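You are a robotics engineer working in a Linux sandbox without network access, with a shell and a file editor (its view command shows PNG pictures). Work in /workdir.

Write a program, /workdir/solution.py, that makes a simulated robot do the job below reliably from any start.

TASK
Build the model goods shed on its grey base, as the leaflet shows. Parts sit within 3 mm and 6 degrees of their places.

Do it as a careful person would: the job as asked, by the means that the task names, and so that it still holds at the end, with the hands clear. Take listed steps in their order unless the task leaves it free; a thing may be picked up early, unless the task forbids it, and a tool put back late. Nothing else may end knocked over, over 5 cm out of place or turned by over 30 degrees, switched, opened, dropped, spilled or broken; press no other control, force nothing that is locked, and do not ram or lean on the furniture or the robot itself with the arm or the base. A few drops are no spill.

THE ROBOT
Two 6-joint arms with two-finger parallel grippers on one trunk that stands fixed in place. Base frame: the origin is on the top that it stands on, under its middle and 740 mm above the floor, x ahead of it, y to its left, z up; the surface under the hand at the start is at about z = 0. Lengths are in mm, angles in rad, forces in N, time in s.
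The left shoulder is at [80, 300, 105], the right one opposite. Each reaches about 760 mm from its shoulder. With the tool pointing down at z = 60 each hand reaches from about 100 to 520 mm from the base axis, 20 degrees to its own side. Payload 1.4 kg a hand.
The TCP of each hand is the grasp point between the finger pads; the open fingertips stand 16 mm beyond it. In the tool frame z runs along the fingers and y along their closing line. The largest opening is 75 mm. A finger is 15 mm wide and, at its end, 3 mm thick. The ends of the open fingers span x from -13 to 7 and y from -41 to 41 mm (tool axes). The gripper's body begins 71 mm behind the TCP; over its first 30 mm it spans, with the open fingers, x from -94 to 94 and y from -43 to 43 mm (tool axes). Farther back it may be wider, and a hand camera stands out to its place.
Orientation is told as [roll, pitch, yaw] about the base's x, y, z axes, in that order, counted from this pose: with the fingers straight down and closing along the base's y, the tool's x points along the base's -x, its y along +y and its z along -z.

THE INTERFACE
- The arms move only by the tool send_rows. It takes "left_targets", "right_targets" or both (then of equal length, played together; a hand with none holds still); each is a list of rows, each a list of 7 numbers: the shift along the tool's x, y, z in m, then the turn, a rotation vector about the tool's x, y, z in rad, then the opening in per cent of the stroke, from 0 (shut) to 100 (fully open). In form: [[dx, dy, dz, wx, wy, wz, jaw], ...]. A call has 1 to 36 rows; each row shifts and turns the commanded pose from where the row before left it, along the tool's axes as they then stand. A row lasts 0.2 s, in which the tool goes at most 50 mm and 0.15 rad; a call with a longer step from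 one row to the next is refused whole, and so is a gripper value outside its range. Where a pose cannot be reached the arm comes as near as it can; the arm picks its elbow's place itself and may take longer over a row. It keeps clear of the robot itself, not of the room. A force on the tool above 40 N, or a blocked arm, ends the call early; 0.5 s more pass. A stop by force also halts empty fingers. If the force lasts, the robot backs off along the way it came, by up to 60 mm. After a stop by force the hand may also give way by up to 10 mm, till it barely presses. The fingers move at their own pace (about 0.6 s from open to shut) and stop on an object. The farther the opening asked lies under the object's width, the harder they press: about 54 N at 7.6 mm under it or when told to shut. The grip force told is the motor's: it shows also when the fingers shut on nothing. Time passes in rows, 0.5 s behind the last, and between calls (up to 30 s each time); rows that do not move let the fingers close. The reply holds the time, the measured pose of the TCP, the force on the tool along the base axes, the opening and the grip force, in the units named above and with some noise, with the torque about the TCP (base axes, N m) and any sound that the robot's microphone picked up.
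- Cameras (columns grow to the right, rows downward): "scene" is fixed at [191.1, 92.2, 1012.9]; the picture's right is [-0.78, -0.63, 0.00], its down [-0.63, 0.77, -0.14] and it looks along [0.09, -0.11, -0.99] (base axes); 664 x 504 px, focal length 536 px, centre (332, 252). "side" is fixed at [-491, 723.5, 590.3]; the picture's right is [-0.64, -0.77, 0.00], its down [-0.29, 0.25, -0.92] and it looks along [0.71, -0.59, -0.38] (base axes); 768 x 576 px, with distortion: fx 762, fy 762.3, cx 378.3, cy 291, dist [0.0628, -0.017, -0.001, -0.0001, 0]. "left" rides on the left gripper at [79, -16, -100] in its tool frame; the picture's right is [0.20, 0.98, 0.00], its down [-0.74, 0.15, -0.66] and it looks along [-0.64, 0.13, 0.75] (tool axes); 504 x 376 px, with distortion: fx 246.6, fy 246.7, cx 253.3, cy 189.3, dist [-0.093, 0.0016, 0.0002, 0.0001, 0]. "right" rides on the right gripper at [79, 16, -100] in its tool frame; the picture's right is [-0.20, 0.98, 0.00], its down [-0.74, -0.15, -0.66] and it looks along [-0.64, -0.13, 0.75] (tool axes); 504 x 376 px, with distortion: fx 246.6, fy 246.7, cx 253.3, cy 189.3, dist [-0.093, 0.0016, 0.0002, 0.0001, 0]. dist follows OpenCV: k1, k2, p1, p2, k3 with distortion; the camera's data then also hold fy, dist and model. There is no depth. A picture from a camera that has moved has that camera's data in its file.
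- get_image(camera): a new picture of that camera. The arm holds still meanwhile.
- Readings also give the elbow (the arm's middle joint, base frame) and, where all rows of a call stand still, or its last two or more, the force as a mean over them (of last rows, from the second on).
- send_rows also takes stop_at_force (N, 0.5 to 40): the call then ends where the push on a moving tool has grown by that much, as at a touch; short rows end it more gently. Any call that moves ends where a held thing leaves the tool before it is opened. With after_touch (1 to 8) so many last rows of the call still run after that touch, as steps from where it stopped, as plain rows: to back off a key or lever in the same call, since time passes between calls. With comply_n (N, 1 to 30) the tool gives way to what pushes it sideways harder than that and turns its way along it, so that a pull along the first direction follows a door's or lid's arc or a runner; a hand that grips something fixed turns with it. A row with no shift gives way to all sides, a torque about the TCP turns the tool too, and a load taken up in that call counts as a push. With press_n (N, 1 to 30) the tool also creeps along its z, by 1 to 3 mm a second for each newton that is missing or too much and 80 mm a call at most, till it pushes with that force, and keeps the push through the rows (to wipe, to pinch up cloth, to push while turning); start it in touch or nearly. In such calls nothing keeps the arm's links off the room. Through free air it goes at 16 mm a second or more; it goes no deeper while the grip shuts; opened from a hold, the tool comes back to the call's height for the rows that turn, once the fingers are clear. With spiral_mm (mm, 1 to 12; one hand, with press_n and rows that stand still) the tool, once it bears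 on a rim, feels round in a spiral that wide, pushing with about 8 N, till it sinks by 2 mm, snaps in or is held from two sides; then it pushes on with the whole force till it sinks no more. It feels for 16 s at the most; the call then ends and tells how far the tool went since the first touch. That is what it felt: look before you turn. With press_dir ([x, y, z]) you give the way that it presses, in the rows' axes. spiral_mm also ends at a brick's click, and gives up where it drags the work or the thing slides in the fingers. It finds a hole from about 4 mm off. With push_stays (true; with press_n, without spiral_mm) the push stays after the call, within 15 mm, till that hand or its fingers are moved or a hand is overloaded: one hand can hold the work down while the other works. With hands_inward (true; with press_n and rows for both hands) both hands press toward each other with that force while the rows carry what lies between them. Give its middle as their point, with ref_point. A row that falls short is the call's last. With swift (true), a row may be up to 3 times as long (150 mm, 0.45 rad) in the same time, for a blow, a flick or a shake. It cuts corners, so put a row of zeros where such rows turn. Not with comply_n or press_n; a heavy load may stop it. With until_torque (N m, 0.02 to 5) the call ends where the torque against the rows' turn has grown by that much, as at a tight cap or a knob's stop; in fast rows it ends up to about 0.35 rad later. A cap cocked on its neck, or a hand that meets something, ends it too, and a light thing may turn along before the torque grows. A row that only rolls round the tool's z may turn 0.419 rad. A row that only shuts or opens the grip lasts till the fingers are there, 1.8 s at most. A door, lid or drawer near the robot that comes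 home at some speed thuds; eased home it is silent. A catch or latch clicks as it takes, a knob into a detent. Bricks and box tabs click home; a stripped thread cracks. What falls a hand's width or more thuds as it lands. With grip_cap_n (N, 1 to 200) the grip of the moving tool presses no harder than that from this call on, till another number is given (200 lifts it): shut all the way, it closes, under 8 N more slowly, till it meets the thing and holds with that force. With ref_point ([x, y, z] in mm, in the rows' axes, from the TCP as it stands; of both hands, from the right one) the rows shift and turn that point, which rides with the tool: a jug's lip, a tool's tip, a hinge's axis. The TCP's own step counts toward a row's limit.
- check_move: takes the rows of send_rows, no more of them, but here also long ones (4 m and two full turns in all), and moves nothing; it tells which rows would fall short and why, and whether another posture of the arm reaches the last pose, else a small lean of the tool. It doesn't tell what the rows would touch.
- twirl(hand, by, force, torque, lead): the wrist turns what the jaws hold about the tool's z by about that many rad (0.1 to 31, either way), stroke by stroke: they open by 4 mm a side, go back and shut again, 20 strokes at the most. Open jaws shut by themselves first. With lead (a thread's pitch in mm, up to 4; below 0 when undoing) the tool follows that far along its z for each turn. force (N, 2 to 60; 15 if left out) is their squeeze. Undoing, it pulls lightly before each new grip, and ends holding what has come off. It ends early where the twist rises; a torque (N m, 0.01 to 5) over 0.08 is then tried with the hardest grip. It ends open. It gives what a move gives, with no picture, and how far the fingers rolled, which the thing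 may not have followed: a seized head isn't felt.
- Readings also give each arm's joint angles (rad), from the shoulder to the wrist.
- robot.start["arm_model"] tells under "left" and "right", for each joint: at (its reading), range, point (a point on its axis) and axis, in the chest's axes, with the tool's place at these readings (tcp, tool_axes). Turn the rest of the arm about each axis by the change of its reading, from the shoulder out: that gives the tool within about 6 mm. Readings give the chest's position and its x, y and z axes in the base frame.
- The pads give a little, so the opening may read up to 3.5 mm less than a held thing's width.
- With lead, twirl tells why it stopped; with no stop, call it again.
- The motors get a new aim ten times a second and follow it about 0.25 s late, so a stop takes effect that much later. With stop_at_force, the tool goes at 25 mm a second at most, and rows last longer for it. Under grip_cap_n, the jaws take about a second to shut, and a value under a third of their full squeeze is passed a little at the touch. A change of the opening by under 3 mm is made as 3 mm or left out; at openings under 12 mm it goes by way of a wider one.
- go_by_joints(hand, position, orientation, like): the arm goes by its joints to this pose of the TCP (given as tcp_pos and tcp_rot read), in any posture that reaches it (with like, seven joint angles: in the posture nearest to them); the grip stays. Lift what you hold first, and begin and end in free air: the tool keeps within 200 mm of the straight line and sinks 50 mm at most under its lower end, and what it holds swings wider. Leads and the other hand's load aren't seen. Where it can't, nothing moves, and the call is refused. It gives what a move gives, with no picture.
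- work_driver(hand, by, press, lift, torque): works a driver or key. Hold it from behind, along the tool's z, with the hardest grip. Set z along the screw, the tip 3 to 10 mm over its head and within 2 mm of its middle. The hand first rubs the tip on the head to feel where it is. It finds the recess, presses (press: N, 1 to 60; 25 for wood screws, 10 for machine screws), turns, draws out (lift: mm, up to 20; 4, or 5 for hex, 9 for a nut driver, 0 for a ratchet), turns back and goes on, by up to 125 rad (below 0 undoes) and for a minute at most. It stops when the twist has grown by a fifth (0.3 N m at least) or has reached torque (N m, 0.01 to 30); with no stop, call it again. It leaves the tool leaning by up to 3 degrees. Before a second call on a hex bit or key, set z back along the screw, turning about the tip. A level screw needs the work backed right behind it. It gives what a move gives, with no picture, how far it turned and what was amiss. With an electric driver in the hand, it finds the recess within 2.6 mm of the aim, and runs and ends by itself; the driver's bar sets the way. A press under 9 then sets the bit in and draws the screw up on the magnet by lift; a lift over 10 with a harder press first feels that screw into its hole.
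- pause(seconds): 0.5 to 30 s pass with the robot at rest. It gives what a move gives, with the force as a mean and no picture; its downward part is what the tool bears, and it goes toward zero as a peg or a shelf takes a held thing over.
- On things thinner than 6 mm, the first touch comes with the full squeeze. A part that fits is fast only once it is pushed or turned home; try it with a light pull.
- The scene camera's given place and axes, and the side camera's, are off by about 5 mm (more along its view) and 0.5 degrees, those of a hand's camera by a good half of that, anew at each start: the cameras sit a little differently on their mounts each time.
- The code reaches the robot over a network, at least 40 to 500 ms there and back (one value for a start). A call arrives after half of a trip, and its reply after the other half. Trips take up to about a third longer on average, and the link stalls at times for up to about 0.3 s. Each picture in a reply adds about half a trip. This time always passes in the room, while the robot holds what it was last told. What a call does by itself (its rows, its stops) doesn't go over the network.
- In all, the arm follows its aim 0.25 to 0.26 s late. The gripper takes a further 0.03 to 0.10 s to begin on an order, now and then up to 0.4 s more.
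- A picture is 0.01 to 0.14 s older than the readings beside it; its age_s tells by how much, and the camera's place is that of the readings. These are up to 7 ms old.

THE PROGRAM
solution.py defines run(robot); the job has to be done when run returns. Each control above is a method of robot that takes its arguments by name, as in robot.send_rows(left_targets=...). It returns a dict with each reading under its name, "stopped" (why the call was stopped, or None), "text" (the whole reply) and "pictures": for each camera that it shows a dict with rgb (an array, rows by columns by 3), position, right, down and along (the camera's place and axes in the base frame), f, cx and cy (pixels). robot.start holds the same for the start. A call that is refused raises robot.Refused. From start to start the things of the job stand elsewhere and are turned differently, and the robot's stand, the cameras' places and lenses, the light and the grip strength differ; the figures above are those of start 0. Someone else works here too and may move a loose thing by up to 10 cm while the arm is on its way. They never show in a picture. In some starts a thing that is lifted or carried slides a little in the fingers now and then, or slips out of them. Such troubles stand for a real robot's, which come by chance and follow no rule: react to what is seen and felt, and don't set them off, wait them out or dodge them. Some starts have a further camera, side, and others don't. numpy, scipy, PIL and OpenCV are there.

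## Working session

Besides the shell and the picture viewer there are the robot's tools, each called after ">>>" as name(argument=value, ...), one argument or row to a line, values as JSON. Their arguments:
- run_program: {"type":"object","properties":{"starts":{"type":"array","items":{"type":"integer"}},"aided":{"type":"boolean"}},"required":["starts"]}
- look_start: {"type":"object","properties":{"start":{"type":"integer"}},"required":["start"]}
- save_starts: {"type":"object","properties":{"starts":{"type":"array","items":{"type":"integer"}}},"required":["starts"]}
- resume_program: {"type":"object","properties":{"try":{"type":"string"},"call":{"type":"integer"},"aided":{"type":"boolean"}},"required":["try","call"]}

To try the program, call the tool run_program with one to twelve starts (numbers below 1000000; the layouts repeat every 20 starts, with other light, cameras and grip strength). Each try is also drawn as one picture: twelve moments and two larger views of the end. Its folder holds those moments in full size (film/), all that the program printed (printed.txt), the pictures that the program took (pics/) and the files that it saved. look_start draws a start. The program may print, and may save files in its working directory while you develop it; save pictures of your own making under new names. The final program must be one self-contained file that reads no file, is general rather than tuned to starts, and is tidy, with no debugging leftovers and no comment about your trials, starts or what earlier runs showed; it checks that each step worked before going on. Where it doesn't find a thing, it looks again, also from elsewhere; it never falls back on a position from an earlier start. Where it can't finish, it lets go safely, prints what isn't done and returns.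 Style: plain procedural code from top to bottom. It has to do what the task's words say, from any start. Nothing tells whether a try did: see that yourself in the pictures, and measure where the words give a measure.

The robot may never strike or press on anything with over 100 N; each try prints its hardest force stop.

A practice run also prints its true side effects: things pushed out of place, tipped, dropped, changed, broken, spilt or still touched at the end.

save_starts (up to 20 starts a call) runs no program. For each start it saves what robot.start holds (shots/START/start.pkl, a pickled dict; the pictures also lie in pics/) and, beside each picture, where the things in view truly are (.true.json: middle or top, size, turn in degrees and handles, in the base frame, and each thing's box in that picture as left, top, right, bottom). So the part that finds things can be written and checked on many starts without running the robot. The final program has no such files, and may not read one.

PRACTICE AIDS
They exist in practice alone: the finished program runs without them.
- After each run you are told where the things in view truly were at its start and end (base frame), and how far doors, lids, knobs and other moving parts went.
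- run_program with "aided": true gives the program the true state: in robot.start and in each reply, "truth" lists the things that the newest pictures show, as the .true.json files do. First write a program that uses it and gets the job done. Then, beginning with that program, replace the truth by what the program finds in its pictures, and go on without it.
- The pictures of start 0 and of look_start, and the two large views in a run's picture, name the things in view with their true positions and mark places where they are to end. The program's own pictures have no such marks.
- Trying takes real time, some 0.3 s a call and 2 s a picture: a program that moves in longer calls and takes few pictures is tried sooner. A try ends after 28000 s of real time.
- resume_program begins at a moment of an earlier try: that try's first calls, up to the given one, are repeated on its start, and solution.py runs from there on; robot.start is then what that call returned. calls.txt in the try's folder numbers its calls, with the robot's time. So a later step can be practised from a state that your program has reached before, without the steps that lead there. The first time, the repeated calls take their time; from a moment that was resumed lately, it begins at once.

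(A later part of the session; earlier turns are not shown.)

View /workdir/v/a.png

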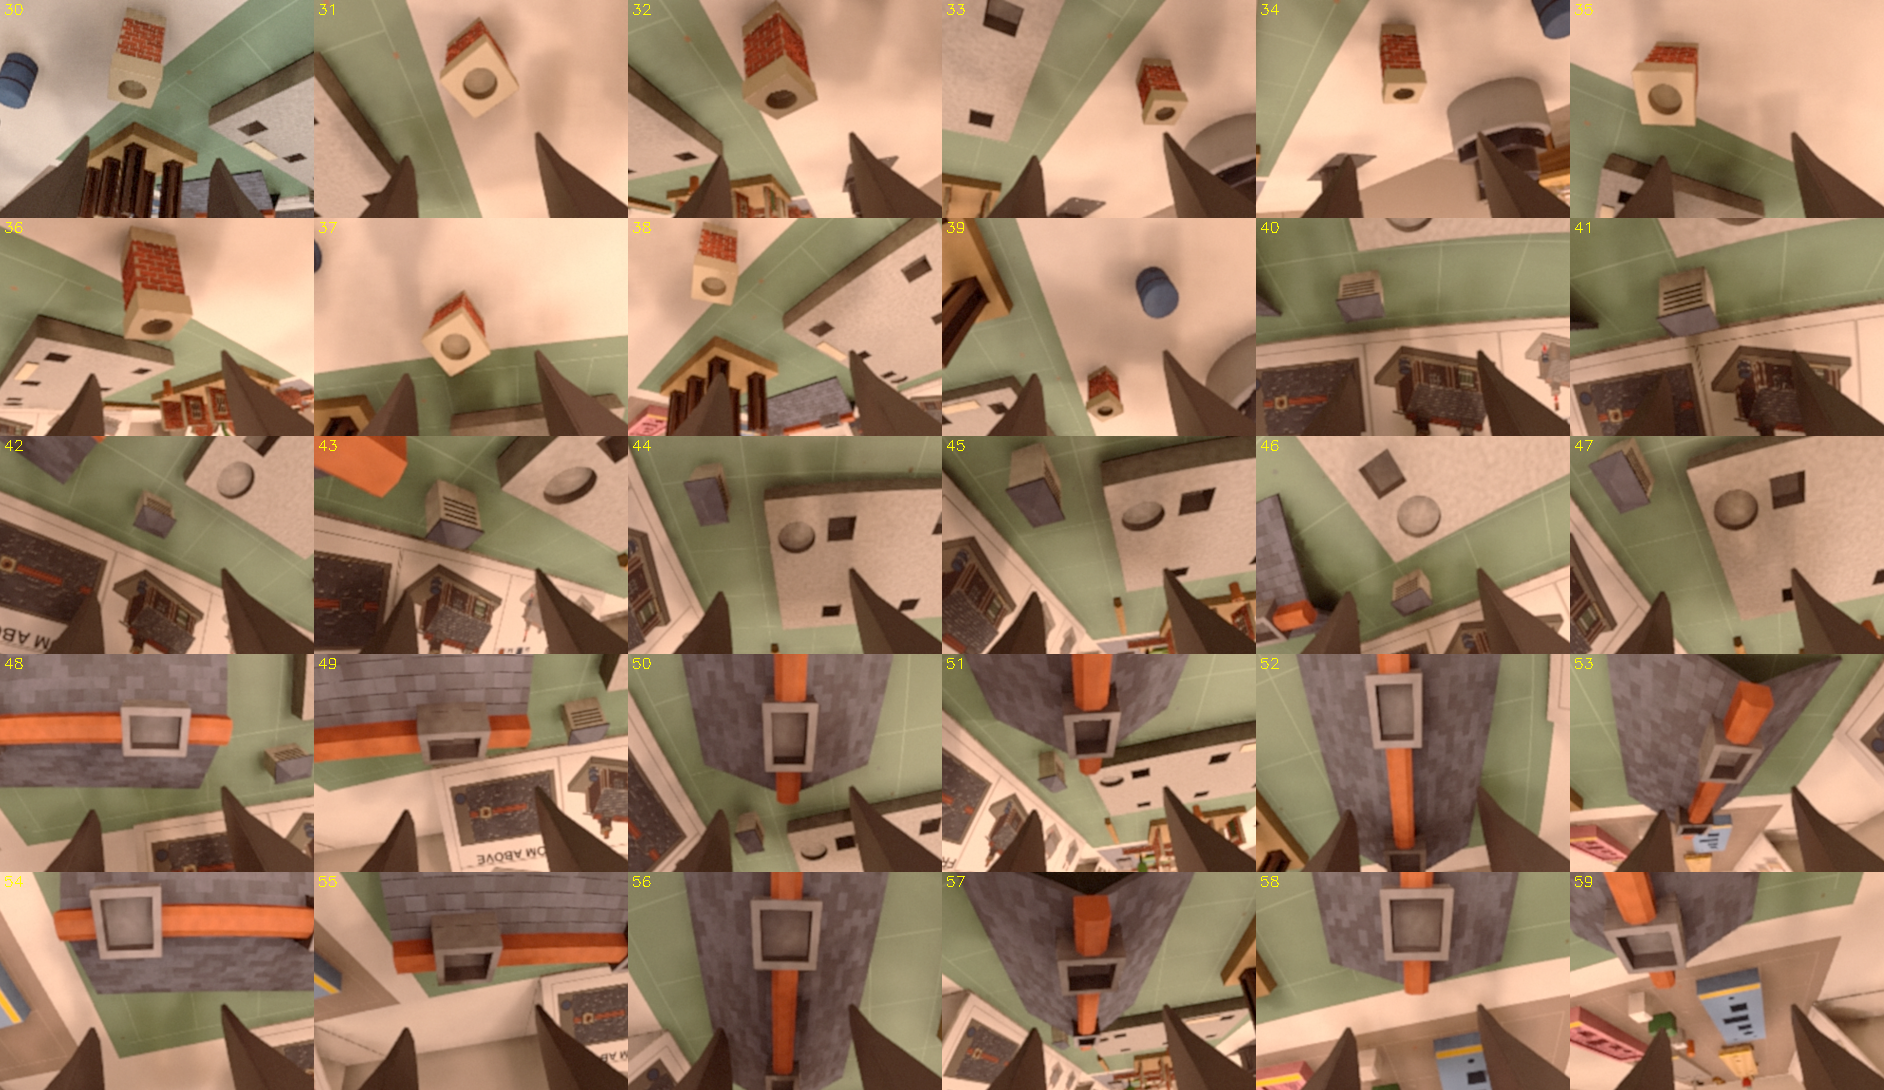

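View /workdir/v/b.png

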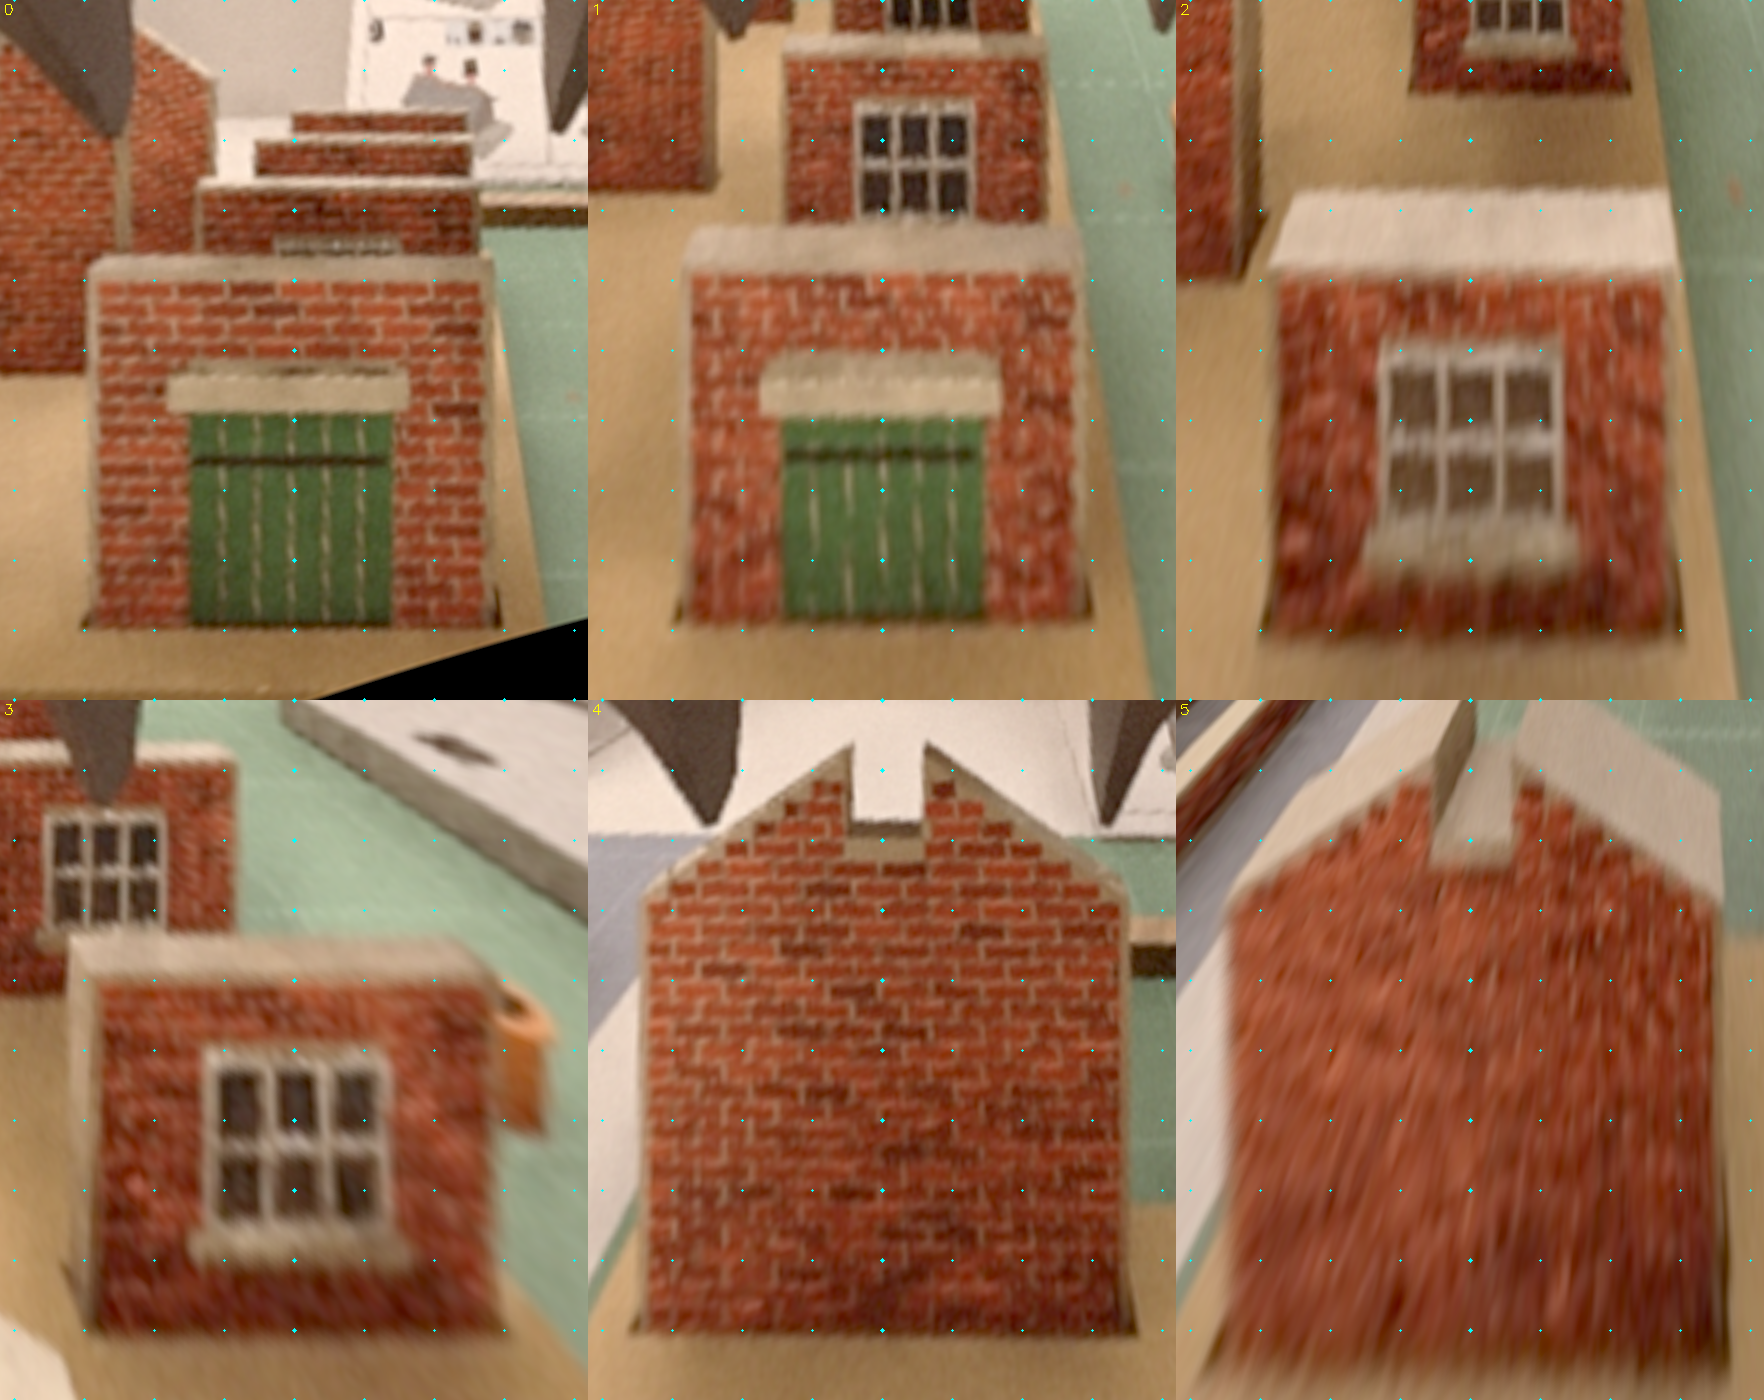

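```bash
cd /workdir; ls; ls dev dev/src runs; wc -l dev/src/*.py dev/dv.py; cat dev/build.sh
```

```text
dev
pics
runs
shots
solution.py
start0
v
dev:
__pycache__
build.sh
bundle.py
camu.py
core.py
dv.py
expl.py
kin.py
lab.py
old
par.json
reg.pkl
src
t1.py
t2.py
t3.py
t4.py
t5.py

dev/src:
a_math.py
b_shapes.py
c_parts.py
d_map.py
e_vision.py
f_arms.py
g_plan.py
h_look.py
i_grasp.py

runs:
002_start0
003_start1
004_start16
005_start36
006_start36
007_start56
008_start76
009_start96
   85 dev/src/a_math.py
   99 dev/src/b_shapes.py
   67 dev/src/c_parts.py
   93 dev/src/d_map.py
  226 dev/src/e_vision.py
  206 dev/src/f_arms.py
  124 dev/src/g_plan.py
   18 dev/src/h_look.py
   57 dev/src/i_grasp.py
   91 dev/dv.py
 1066 total
#!/bin/bash
cat /workdir/dev/src/[a-z]_*.py > /workdir/dev/core.py
```

```bash
cd /workdir; cat dev/src/a_math.py dev/src/b_shapes.py dev/src/c_parts.py
```

```text
"""Builds the model goods shed as its leaflet shows. Lengths are in mm, angles in rad.

The fixed camera finds the parts. The hand cameras then fit solid models of the parts to the
edges in their pictures, which tells where the hand, the held part and its seat truly are.
"""
import itertools

import cv2
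import numpy as np
from scipy.spatial import ConvexHull
from scipy.spatial.transform import Rotation

DEG = np.pi / 180
RANDOM = np.random.default_rng(1)


# ---------------------------------------------------------------- poses

def rotation(vector):
    return cv2.Rodrigues(np.asarray(vector, float))[0]


def rotation_vector(R):
    return Rotation.from_matrix(R).as_rotvec()


def pose(R, p=(0, 0, 0)):
    T = np.zeros(np.shape(R)[:-2] + (4, 4))
    T[..., :3, :3], T[..., :3, 3], T[..., 3, 3] = R, p, 1
    return T


def turn(axis, angles):
    """The poses that are turned by these angles about the axis "x", "y" or "z"."""
    i, j = {"x": (1, 2), "y": (2, 0), "z": (0, 1)}[axis]
    T = np.zeros(np.shape(angles) + (4, 4)) + np.eye(4)
    T[..., i, i] = T[..., j, j] = np.cos(angles)
    T[..., j, i], T[..., i, j] = np.sin(angles), -np.sin(angles)
    return T


def at(x=0.0, y=0.0, z=0.0, yaw=0.0):
    T = turn("z", yaw)
    T[..., 0, 3], T[..., 1, 3], T[..., 2, 3] = x, y, z
    return T


def inverse(T):
    return np.linalg.inv(T)


def apply(T, points):
    return np.asarray(points, float) @ np.swapaxes(T[..., :3, :3], -1, -2) + T[..., None, :3, 3]


def nudge(six):
    """The pose of a shift and a turn."""
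    return pose(rotation(six[3:]), six[:3])


def offset(A, B):
    """The shift and turn that lead from pose A to pose B, in the axes of A."""
    D = inverse(A) @ B
    return np.r_[D[:3, 3], rotation_vector(D[:3, :3])]


def yaw_of(T):
    return np.arctan2(T[1, 0] - T[0, 1], T[0, 0] + T[1, 1])


def lean_of(T):
    return np.arccos(np.clip(T[2, 2], -1, 1))


def spread(x, y, z, roll, pitch, yaw):
    """The covariance of a pose, from deviations in mm and degrees."""
    return np.diag(np.square([x, y, z, roll * DEG, pitch * DEG, yaw * DEG]))


def length(v):
    return np.linalg.norm(v, axis=-1)


def unit(v):
    return v / np.maximum(length(v), 1e-9)[..., None]


# ---------------------------------------------------------------- solid models

# The usual colour of each paint on a face that looks up, and on an upright face.
PAINTS = {
    "table": ((205, 175, 155), (205, 175, 155)),
    "mat": ((95, 115, 80), (95, 115, 80)),
    "stone": ((160, 140, 125), (62, 52, 40)),
    "hole": ((70, 60, 50), (40, 32, 25)),
    "step": ((215, 175, 130), (120, 95, 65)),
    "rack": ((160, 110, 55), (80, 52, 24)),
    "post": ((80, 50, 38), (32, 15, 9)),
    "brick": ((140, 50, 30), (88, 28, 14)),
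    "cream": ((220, 185, 150), (125, 98, 68)),
    "plaster": ((220, 185, 150), (145, 112, 78)),
    "joinery": ((130, 105, 75), (75, 58, 38)),
    "beam": ((160, 105, 50), (75, 45, 20)),
    "slate": ((75, 66, 72), (45, 40, 42)),
    "ridge": ((175, 72, 35), (100, 36, 16)),
    "lead": ((120, 105, 100), (55, 46, 40)),
    "louvre": ((150, 130, 110), (85, 70, 55)),
    "clay": ((180, 85, 42), (95, 38, 16)),
    "blue": ((60, 82, 115), (25, 35, 52)),
    "finger": ((50, 40, 35), (42, 33, 28)),
    "paper": ((215, 185, 165), (200, 170, 150)),
}
PAINT_NAMES = list(PAINTS)
PAINT_COLOURS = np.array(list(PAINTS.values()), float)


def solid(points, paint, faces=None):
    """A convex solid; faces is another paint for the sides that look along y."""
    points = np.array(points, float)
    hull = ConvexHull(points)
    planes = hull.equations[np.unique(hull.equations.round(4) + 0.0, axis=0, return_index=True)[1]]
    corners = points[hull.vertices]
    lies_on = np.abs(corners @ planes[:, :3].T + planes[:, 3]) < 0.02
    edges = [(corners[i], corners[j]) for i, j in itertools.combinations(range(len(corners)), 2)
             if (lies_on[i] & lies_on[j]).sum() > 1]
    paints = [PAINT_NAMES.index(faces if faces and abs(n[1]) > 0.99 else paint) for n in planes]
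    return {"planes": planes, "paints": paints, "edges": edges, "corners": corners}


def box(xs, ys, zs, paint, faces=None):
    return solid(list(itertools.product(xs, ys, zs)), paint, faces)


def block(x, y, zs, paint, faces=None):
    """A box of this length and width, centred on the z axis."""
    return box((-x / 2, x / 2), (-y / 2, y / 2), zs, paint, faces)


def drum(radius, zs, paint, x=0.0, y=0.0, sides=20):
    turns = np.arange(sides) * 2 * np.pi / sides
    return solid([(x + radius * np.cos(a), y + radius * np.sin(a), z) for a in turns for z in zs], paint)


def plate(outline, thickness, paint, faces):
    """An outline in x and z, made thick along y."""
    return solid([(x, y, z) for x, z in outline for y in (-thickness / 2, thickness / 2)], paint, faces)


def pierced(xs, ys, zs, holes, floor, paint):
    """A slab with oblong holes (x0, x1, y0, y1) that reach down to the floor, as boxes."""
    solids = [box(xs, ys, (zs[0], floor), paint)]
    cuts = sorted({*ys, *(y for hole in holes for y in hole[2:])})
    for y0, y1 in zip(cuts, cuts[1:]):
        gaps = sorted(x for hole in holes if hole[2] <= y0 < hole[3] for x in hole[:2])
        ends = [xs[0], *gaps, xs[1]]
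        solids += [box(span, (y0, y1), (floor, zs[1]), paint) for span in zip(ends[::2], ends[1::2])]
    return solids + [box(hole[:2], hole[2:], (floor, floor + 0.05), "hole") for hole in holes]


def along_edges(solids, pitch):
    """Points strewn along the edges of solids, and the edges' directions there."""
    points, ways = [], []
    for a, b in (edge for s in solids for edge in s["edges"]):
        count = int(length(b - a) / pitch + 0.3)
        points += [a + (b - a) * (k + 0.5) / count for k in range(count)]
        ways += [unit(b - a)] * count
    return np.reshape(points, (-1, 3)), np.reshape(ways, (-1, 3))


def shape(solids, hulls=None, pitch=1.5):
    """Packs solids for ray casting and for fitting. The hulls are plainer solids to keep clear of."""
    width = max(len(s["planes"]) for s in solids)
    planes = np.tile([0, 0, 0, -1.0], (len(solids), width, 1))
    paints = np.zeros((len(solids), width), int)
    for i, s in enumerate(solids):
        planes[i, :len(s["planes"])], paints[i, :len(s["planes"])] = s["planes"], s["paints"]
    points, ways = along_edges(solids, pitch)
    outside = (np.einsum("nc,skc->nsk", points, planes[..., :3]) + planes[..., 3]).max(2).min(1) > -0.02
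    corners = np.concatenate([s["corners"] for s in solids])
    low, high = corners.min(0), corners.max(0)
    hulls = [box(*zip(low, high), "lead")] if hulls is None else hulls
    return {"planes": planes, "paints": paints, "points": points[outside], "ways": ways[outside],
            "low": low, "high": high, "hulls": [s["planes"] for s in hulls],
            "outline": np.concatenate([along_edges(hulls, 16.0)[0], *(s["corners"] for s in hulls)])}


# ---------------------------------------------------------------- the kit

FINGER_SECTIONS = [(13.6, 7.2, -3.5, -0.2, 2.4), (0.2, 7.5, -15.6, -0.2, 4.6), (-13.5, 7.5, -28.0, 0.6, 7.0),
                   (-57.7, 7.6, -68.0, 3.2, 25.0), (-62.0, 7.6, -90.0, 3.2, 25.0)]  # z, front, back, inside, outside
SOCKETS = [(x, y) for x in (-78, -10, 58) for y in (-40, 40)]
RACK_HOLES = [(x, y) for x in (-25, 25) for y in (-48, 0, 48)]
DECK = 18.0


def finger(side):
    solids = [solid([(x, side * y, z) for z, *xy in pair for x in xy[:2] for y in xy[2:]], "finger")
              for pair in zip(FINGER_SECTIONS, FINGER_SECTIONS[1:])]
    form = shape(solids + [box((-90, 9), sorted((-60 * side, 25 * side)), (-100, -60), "finger")])
    tip = form["points"][:, 2] > -45
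    return {**form, "points": form["points"][tip], "ways": form["ways"][tip]}


def squares(middles, width):
    return [(x - width / 2, x + width / 2, y - width / 2, y + width / 2) for x, y in middles]


def post():
    core = [(10.5, 14), (10.5, 70), (8.2, 75)]
    ribs = [(4.5, 14), (4.5, 70), (3.0, 75)]
    solids = [block(16, 16, (0, 14), "post"),
              solid([(a * w / 2, b * w / 2, z) for w, z in core for a in (-1, 1) for b in (-1, 1)], "post")]
    return shape(solids + [solid([(a * x, b * y, z) for w, z in ribs for x in (8, 8 - w) for y in (8, 8 - w)], "post")
                           for a in (-1, 1) for b in (-1, 1)])


def panel(*joinery):
    return shape([block(57, 6, (0, 61), "cream", "brick"), *joinery])


def gable(faces, notch):
    wall = plate([(-34.6, 0), (34.6, 0), (34.6, 71.5), (-34.6, 71.5), (5.6, notch), (-5.6, notch)], 6, "cream", faces)
    horns = [plate([(a * 34.6, 71.5), (a * 5.6, 92), (a * 5.6, 71.5)], 6, "cream", faces) for a in (-1, 1)]
    return shape([wall, *horns], [plate([(a * x, z) for x, z in ((35, 0), (35, 72), (6, 92)) for a in (-1, 1)], 6, "cream", faces)])


def roof():
    slopes = [solid([(x, a * y, z) for x in (-82.5, 82.5) for y, z in ((57, 2), (55, 0), (0, 42), (0, 38))], "slate") for a in (-1, 1)]
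    ridge = [solid([(x, a * y, z) for x in xs for a in (-1, 1) for y, z in ((7.4, 32), (7.4, 40), (3.7, 46))], "ridge")
             for xs in ((-82.5, -63), (-35, 35), (63, 82.5))]
    collars = [part for x in (-49, 49) for part in pierced((x - 14, x + 14), (-11, 11), (33, 52), [(x - 10.5, x + 10.5, -7.5, 7.5)], 42, "lead")]
    hulls = [solid([(x, a * y, z) for x in (-82.5, 82.5) for a in (-1, 1) for y, z in ((57, 0), (57, 3), (3, 47))], "slate")]
    return shape(slopes + ridge + collars, hulls + [box((x - 14, x + 14), (-11, 11), (30, 52), "lead") for x in (-49, 49)])


FINGERS = {side: finger(side) for side in (-1, 1)}
FORMS = {
    "mat": shape([block(326, 640, (0.9, 1.2), "mat")], pitch=4.0),
    "base": shape(pierced((-102, 102), (-62, 62), (0, DECK), squares(SOCKETS, 16.5), 4, "stone")
                  + [box((-64, -24), (-58.3, -48.5), (DECK, 20), "step")], [block(204, 124, (0, DECK), "stone")]),
    "post rack": shape(pierced((-42, 42), (-68, 68), (0, 14), squares(RACK_HOLES, 18), 4, "rack")),
    "wall rack": shape([block(164, 170, (0, 14), "rack")]),
    "post": post(),
    "plain": panel(),
    "window": panel(block(30, 9, (20, 48), "joinery")),
    "door": panel(block(30, 9, (0, 38), "joinery"), block(34, 11, (38, 44), "joinery")),
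    "gable": gable("brick", 77),
    "partition": gable("plaster", 80),
    "beam": shape([block(151, 10.3, (0, 10.4), "beam")]),
    "roof": roof(),
}
```

```bash
cd /workdir; cat dev/src/d_map.py dev/src/e_vision.py
```

```text
# ---------------------------------------------------------------- the map

# Every thing, arm and camera is a frame with a pose in its parent. COV tells how sure all these
# poses are: each frame has six rows in it, and so has each set of an arm's joint errors.
FRAMES = {}
COV = np.zeros((300, 300))


def put(name, T, cov, parent=None, form=None):
    """Enters a frame anew, forgetting what was known of its pose."""
    frame = FRAMES.setdefault(name, {"rows": slice(6 * len(FRAMES), 6 * len(FRAMES) + 6), "form": form})
    rows = frame["rows"]
    frame.update(T=T, parent=parent, gain=np.eye(len(COV))[rows], errors=np.zeros(6), absent=False)
    COV[rows, :] = COV[:, rows] = 0
    COV[rows, rows] = cov


def loosen(name, cov):
    rows = FRAMES[name]["rows"]
    COV[rows, rows] += cov


def lineage(name):
    return [name] + lineage(FRAMES[name]["parent"]) if name else []


def where(name, seen_from=None):
    frame = FRAMES[name]
    T = where(frame["parent"]) @ frame["T"] if frame["parent"] else frame["T"]
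    return inverse(where(seen_from)) @ T if seen_from else T


def things():
    return [name for name, frame in FRAMES.items() if frame["form"] and not frame["absent"]]


def rates(name, seen_from=None):
    """How the pose of a frame, as seen from another, changes with each row of the map."""
    total = np.zeros((6, len(COV)))
    for other in set(lineage(name)) ^ set(lineage(seen_from)):
        X = where(name, other)
        back = X[:3, :3].T
        carried = np.block([[back, back @ np.cross(np.eye(3), X[:3, 3]).T], [np.zeros((3, 3)), back]])
        total += (1 if other in lineage(name) else -1) * carried @ FRAMES[other]["gain"]
    return total


def doubt(name, seen_from=None):
    """The deviations of the pose of a frame, as seen from another."""
    A = rates(name, seen_from)
    return np.sqrt(np.diag(A @ COV @ A.T))


def hang(name, parent):
    """From now on the frame moves with this parent."""
    A, rows = rates(name, parent), FRAMES[name]["rows"]
    COV[rows, :] = A @ COV
    COV[:, rows] = COV @ A.T
    FRAMES[name].update(T=where(name, parent), parent=parent)


def correct(step):
    """Nudges all frames and joint errors by their rows of this step."""
    for frame in FRAMES.values():
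        frame["T"] = frame["T"] @ nudge(step[frame["rows"]])
        frame["errors"] = frame["errors"] + step[frame["rows"]]
    for hand in HANDS:
        place_arm(hand)


def learn(A, misses, cov):
    """Takes in that the quantities with the rates A are larger by these misses than mapped."""
    gain = COV @ A.T @ np.linalg.inv(A @ COV @ A.T + cov)
    COV[:] -= gain @ A @ COV
    COV[:] = (COV + COV.T) / 2
    correct(gain @ misses)


def settle(name, T, deviations, seen_from=None):
    """Takes in that a frame has this pose, within these deviations in its own axes."""
    learn(rates(name, seen_from), offset(where(name, seen_from), T), spread(*deviations))


def remember():
    return COV.copy(), {name: dict(frame) for name, frame in FRAMES.items()}


def recall(memory):
    COV[:] = memory[0]
    for name, frame in memory[1].items():
        FRAMES[name].update(frame)


# ---------------------------------------------------------------- pictures and rays

EDGE_DOUBT = 0.9  # pixels
MODEL_DOUBT = spread(0.08, 0.08, 0.08, 0.05, 0.05, 0.05)


def camera_pose(picture):
    left, _, right = np.linalg.svd(np.c_[picture["right"], picture["down"], picture["along"]])
    return pose(left @ right, picture["position"])


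def make_view(name, picture):
    rgb = picture["rgb"].astype(np.float32)
    return {"camera": name, "rgb": rgb, "size": np.array(rgb.shape[1::-1]), "slopes": {},
            "focal": np.array([picture["f"], picture.get("fy", picture["f"])]),
            "centre": np.array([picture["cx"], picture["cy"]]),
            "dist": np.array(picture.get("dist", np.zeros(5)), float)}


def distort(view, xy):
    k1, k2, p1, p2, k3 = view["dist"]
    x, y = xy[..., 0], xy[..., 1]
    r2 = np.minimum(x * x + y * y, 3.0)
    gain = 1 + r2 * (k1 + r2 * (k2 + r2 * k3))
    return np.stack([x * gain + 2 * p1 * x * y + p2 * (r2 + 2 * x * x),
                     y * gain + 2 * p2 * x * y + p1 * (r2 + 2 * y * y)], -1)


def project(view, points):
    """The pixels of points that are given in the camera's axes."""
    return distort(view, points[..., :2] / np.maximum(points[..., 2:], 1.0)) * view["focal"] + view["centre"]


def rays(view, pixels):
    """The directions, in the camera's axes and with z = 1, of these pixels."""
    wanted = (pixels - view["centre"]) / view["focal"]
    xy = wanted.copy()
    for _ in range(12):
        xy += wanted - distort(view, xy)
    return np.concatenate([xy, np.ones_like(xy[..., :1])], -1)


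def cast(C, directions, names):
    """What rays from the camera pose C meet first: depth, index into names and usual colour."""
    count = len(directions)
    falling = directions @ C[2, :3]
    depth = np.where(falling < -1e-3, (-0.3 - C[2, 3]) / np.minimum(falling, -1e-3), 1e4)
    owner, paint, upward = np.full(count, -1), np.zeros(count, int), np.ones(count)
    for index, name in enumerate(names):
        form, T = FRAMES[name]["form"], where(name)
        local = inverse(T) @ C
        origin, ways = local[:3, 3], directions @ local[:3, :3].T + 1e-9
        a, b = (form["low"] - 0.1 - origin) / ways, (form["high"] + 0.1 - origin) / ways
        enter, leave = np.minimum(a, b).max(1), np.maximum(a, b).min(1)
        near = np.flatnonzero((enter < leave) & (leave > 0) & (enter < depth))
        if not len(near):
            continue
        normals = form["planes"][..., :3]
        rate = (ways[near] @ normals.reshape(-1, 3).T).reshape(len(near), *normals.shape[:2]) + 1e-12
        reach = -(normals @ origin + form["planes"][..., 3]) / rate
        entering = np.where(rate < 0, reach, -1e9)
        enter = entering.max(2)
        enter[(enter > np.where(rate > 0, reach, 1e9).min(2)) | (enter < 0)] = 1e9
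        first, each = enter.argmin(1), np.arange(len(near))
        hit = enter[each, first] < depth[near]
        face, chosen = entering[each, first].argmax(1)[hit], near[hit]
        depth[chosen], owner[chosen] = enter[each, first][hit], index
        paint[chosen] = form["paints"][first[hit], face]
        upward[chosen] = normals[first[hit], face] @ T[2, :3]
    lit = np.clip(upward, 0, 1)[:, None]
    return depth, owner, PAINT_COLOURS[paint, 0] * lit + PAINT_COLOURS[paint, 1] * (1 - lit)


def tone(rgb):
    """Colours on a scale where a step is the same in light and shade."""
    return np.log(rgb + 25.0)


def expected_edges(view, names, spacing=3.0):
    """The edge points of these things that the camera should see, with the colours on either side."""
    C, everything = where(view["camera"]), things()
    found = []
    for index, name in enumerate(names):
        form, T = FRAMES[name]["form"], inverse(C) @ where(name)
        seen = apply(T, form["points"])
        pixels = project(view, seen)
        along = project(view, seen + 0.5 * form["ways"] @ T[:3, :3].T) - pixels
        keep = (seen[:, 2] > 15) & (pixels > 3).all(1) & (pixels < view["size"] - 4).all(1)
        keep &= length(along) * seen[:, 2] > 0.08 * view["focal"][0]
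        found.append(np.c_[np.full(len(seen), index), form["points"], seen, pixels, unit(along)[:, ::-1] * (1, -1)][keep])
    found = np.concatenate(found)
    cells = np.c_[found[:, 0], found[:, 7:9] // spacing, found[:, 6] // 4, np.abs(found[:, 9]) // 0.25]
    found = found[np.unique(cells.astype(int) @ [10 ** 11, 10 ** 8, 10 ** 5, 10, 1], return_index=True)[1]]
    found = found[cast(C, found[:, 4:7] / found[:, 6:7], everything)[0] > found[:, 6] - 0.4]
    pixels, across = found[:, 7:9], found[:, 9:11]
    steps = np.array([-2.2, -0.15, 0.15, 2.2])[:, None, None]
    _, owner, colour = cast(C, rays(view, (pixels + steps * across).reshape(-1, 2)), everything)
    owner, colour = owner.reshape(4, -1), colour.reshape(4, -1, 3)
    jumps = length(np.diff(colour, axis=0))
    own = np.array([everything.index(name) for name in names])[found[:, 0].astype(int)]
    strength = length(tone(colour[2]) - tone(colour[1]))
    keep = (strength > 0.3) & (jumps[1] > 2.5 * np.maximum(jumps[0], jumps[2])) & (owner[1:3] == own).any(0)
    return {"names": names, "index": found[keep, 0].astype(int), "points": found[keep, 1:4],
            "across": across[keep], "before": colour[1, keep], "after": colour[2, keep]}


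def edge_pixels(view, edges):
    """The pixels of the edge points, and how they move with small nudges of their things."""
    names, each = edges["names"], np.arange(len(edges["index"]))
    T = np.array([where(name, view["camera"]) for name in names])[edges["index"]]
    seen = apply(T, edges["points"][:, None])[:, 0]
    pixels = project(view, seen)
    shifts = np.stack([(project(view, seen + 0.01 * T[:, :3, k]) - pixels) / 0.01 for k in range(3)], -1)
    moves = np.zeros((len(each), len(names), 2, 6))
    moves[each, edges["index"]] = np.concatenate([shifts, np.cross(edges["points"][:, None], shifts)], -1)
    return pixels, moves.transpose(0, 2, 1, 3).reshape(len(each), 2, 6 * len(names))


def freedom(view, names):
    """How far these things may be off in the picture, as a root of their covariance, and the
    step of the map that goes with each of its columns."""
    A = np.concatenate([rates(name, view["camera"]) for name in names])
    root = np.linalg.cholesky(A @ COV @ A.T + np.kron(np.eye(len(names)), MODEL_DOUBT))
    return A, root, COV @ np.linalg.solve(root, A).T


def sample(image, pixels):
    pixels = pixels.astype(np.float32)
    return cv2.remap(image, pixels[..., 0], pixels[..., 1], cv2.INTER_LINEAR, borderMode=cv2.BORDER_REPLICATE)


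def slopes(view, blur):
    """The change of tone along x and y over about four blur widths."""
    if blur not in view["slopes"]:
        soft = cv2.GaussianBlur(tone(view["rgb"]), (0, 0), blur)
        view["slopes"][blur] = [cv2.Sobel(soft, cv2.CV_32F, dx, 1 - dx, scale=np.hypot(blur, 1.2) * 2.5 / 8) for dx in (1, 0)]
    return view["slopes"][blur]


def likeness(change, wanted):
    """From 0 to 1: how well changes of tone match the wanted ones in direction and size."""
    size = length(wanted)
    along = (change * wanted).sum(-1) / size
    aside = np.maximum((change * change).sum(-1) - along * along, 0)
    return np.clip(along / (0.6 * size), 0, 1) / (1 + aside / (0.02 + 0.12 * along * along))


def search(view, names):
    """The step of the map, within its doubt, that brings these things roughly onto the picture."""
    edges = expected_edges(view, names, 5.0)
    if len(edges["index"]) < 8:
        return np.zeros(len(COV))
    weights = 1 / np.sqrt(np.bincount(edges["index"])[edges["index"]] + 30.0)
    some = RANDOM.choice(len(weights), min(len(weights), 220), replace=False, p=weights / weights.sum())
    edges = {key: value if key == "names" else value[some] for key, value in edges.items()}
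    pixels, moves = edge_pixels(view, edges)
    _, root, steps = freedom(view, names)
    moves = moves.reshape(-1, len(root)) @ root
    _, sizes, axes = np.linalg.svd(moves / np.sqrt(len(pixels)), full_matrices=False)
    axes, sizes = axes[sizes > 0.25], sizes[sizes > 0.25]
    if not (sizes > 0.8).any():
        return np.zeros(len(COV))
    moves, wanted = moves @ axes.T, (tone(edges["after"]) - tone(edges["before"])).astype(np.float32)
    across = edges["across"].astype(np.float32)
    tries = RANDOM.normal(size=(1200, len(sizes))) * np.where(np.arange(len(sizes)) < 3, 1.3, 0.6)
    tries[0] = 0
    for blur in (4.0, 4.0, 2.5, 2.5, 1.5, 1.5, 1.0):
        if blur > 1.5 and blur > 0.8 * sizes[0]:
            continue
        spots = pixels + (tries @ moves.T).reshape(len(tries), -1, 2)
        dx, dy = slopes(view, blur)
        change = sample(dx, spots) * across[:, :1] + sample(dy, spots) * across[:, 1:]
        score = likeness(change, wanted).mean(1) - 0.004 * (tries ** 2).sum(1)
        best = tries[np.argsort(-score)[:12]]
        tries = np.repeat(best, 30, axis=0)
        tries += RANDOM.normal(size=tries.shape) * np.minimum(0.55 * blur / sizes, 0.6)
        tries[::30] = best
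    return steps @ axes.T @ best[0]


def measure(view, edges, pixels, reach):
    """For each edge point, how far across it the picture's own edge lies, and how alike that is."""
    across, steps = edges["across"], np.arange(-reach - 2, reach + 2.1, 0.5)
    spots = pixels[:, None] + steps[:, None] * across[:, None]
    along = across[:, None, ::-1] * (1, -1)
    line = sum(sample(view["rgb"], spots + k * along) for k in (-1.3, 0, 1.3)) / 3
    alike = likeness(tone(line[:, 8:]) - tone(line[:, :-8]), (tone(edges["after"]) - tone(edges["before"]))[:, None])
    rise = np.einsum("nsc,nc->ns", line[:, 4:] + line[:, 3:-1] - line[:, 1:-3] - line[:, :-4], unit(edges["after"] - edges["before"]))
    before, middle, after = rise[:, 1:-3], rise[:, 2:-2], rise[:, 3:-1]
    worth = alike * ((middle >= before) & (middle > after)) * np.clip(middle / (middle.max(1, keepdims=True) + 1e-3), 0, 1) ** 0.5
    steps, each = steps[4:-4], np.arange(len(pixels))
    k = (worth * np.exp(-0.5 * (steps / (0.6 * reach)) ** 2)).argmax(1)
    between = 0.5 * (before - after)[each, k] / np.minimum((before - 2 * middle + after)[each, k], -1e-3)
    return steps[k] + 0.5 * np.clip(between, -1, 1), worth[each, k]


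def fit(view, names):
    """Corrects the map till the edges of these things lie on the picture's.

    Returns, for each thing, how many edge points should show and which share of them does.
    """
    before, done = remember(), search(view, names)
    correct(done)
    for reach, softness in ((5.0, 1.5), (3.5, 0.8), (2.5, 0.5)):
        edges = expected_edges(view, names)
        if not len(edges["index"]):
            recall(before)
            return {name: (0, 0.0) for name in names}
        pixels, moves = edge_pixels(view, edges)
        misses, worth = measure(view, edges, pixels, reach)
        A, root, steps = freedom(view, names)
        moves = np.einsum("nc,nck->nk", edges["across"], moves)
        wanted, moves = misses + moves @ (A @ done), moves @ root
        for width in softness * np.array([3, 2, 1.4, 1, 1]):
            weights = (worth / EDGE_DOUBT / (1 + (misses / width) ** 2)) ** 2
            known = np.eye(len(root)) + (moves.T * weights) @ moves
            best = np.linalg.solve(known, moves.T @ (weights * wanted))
            misses = wanted - moves @ best
        correct(steps @ best - done)
        done = steps @ best
    COV[:] -= steps @ (np.eye(len(root)) - np.linalg.inv(known)) @ steps.T
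    counts = np.bincount(edges["index"], minlength=len(names))
    shown = np.bincount(edges["index"], (np.abs(misses) < 1.0) & (worth > 0.3), len(names))
    return dict(zip(names, zip(counts, shown / np.maximum(counts, 1))))
```

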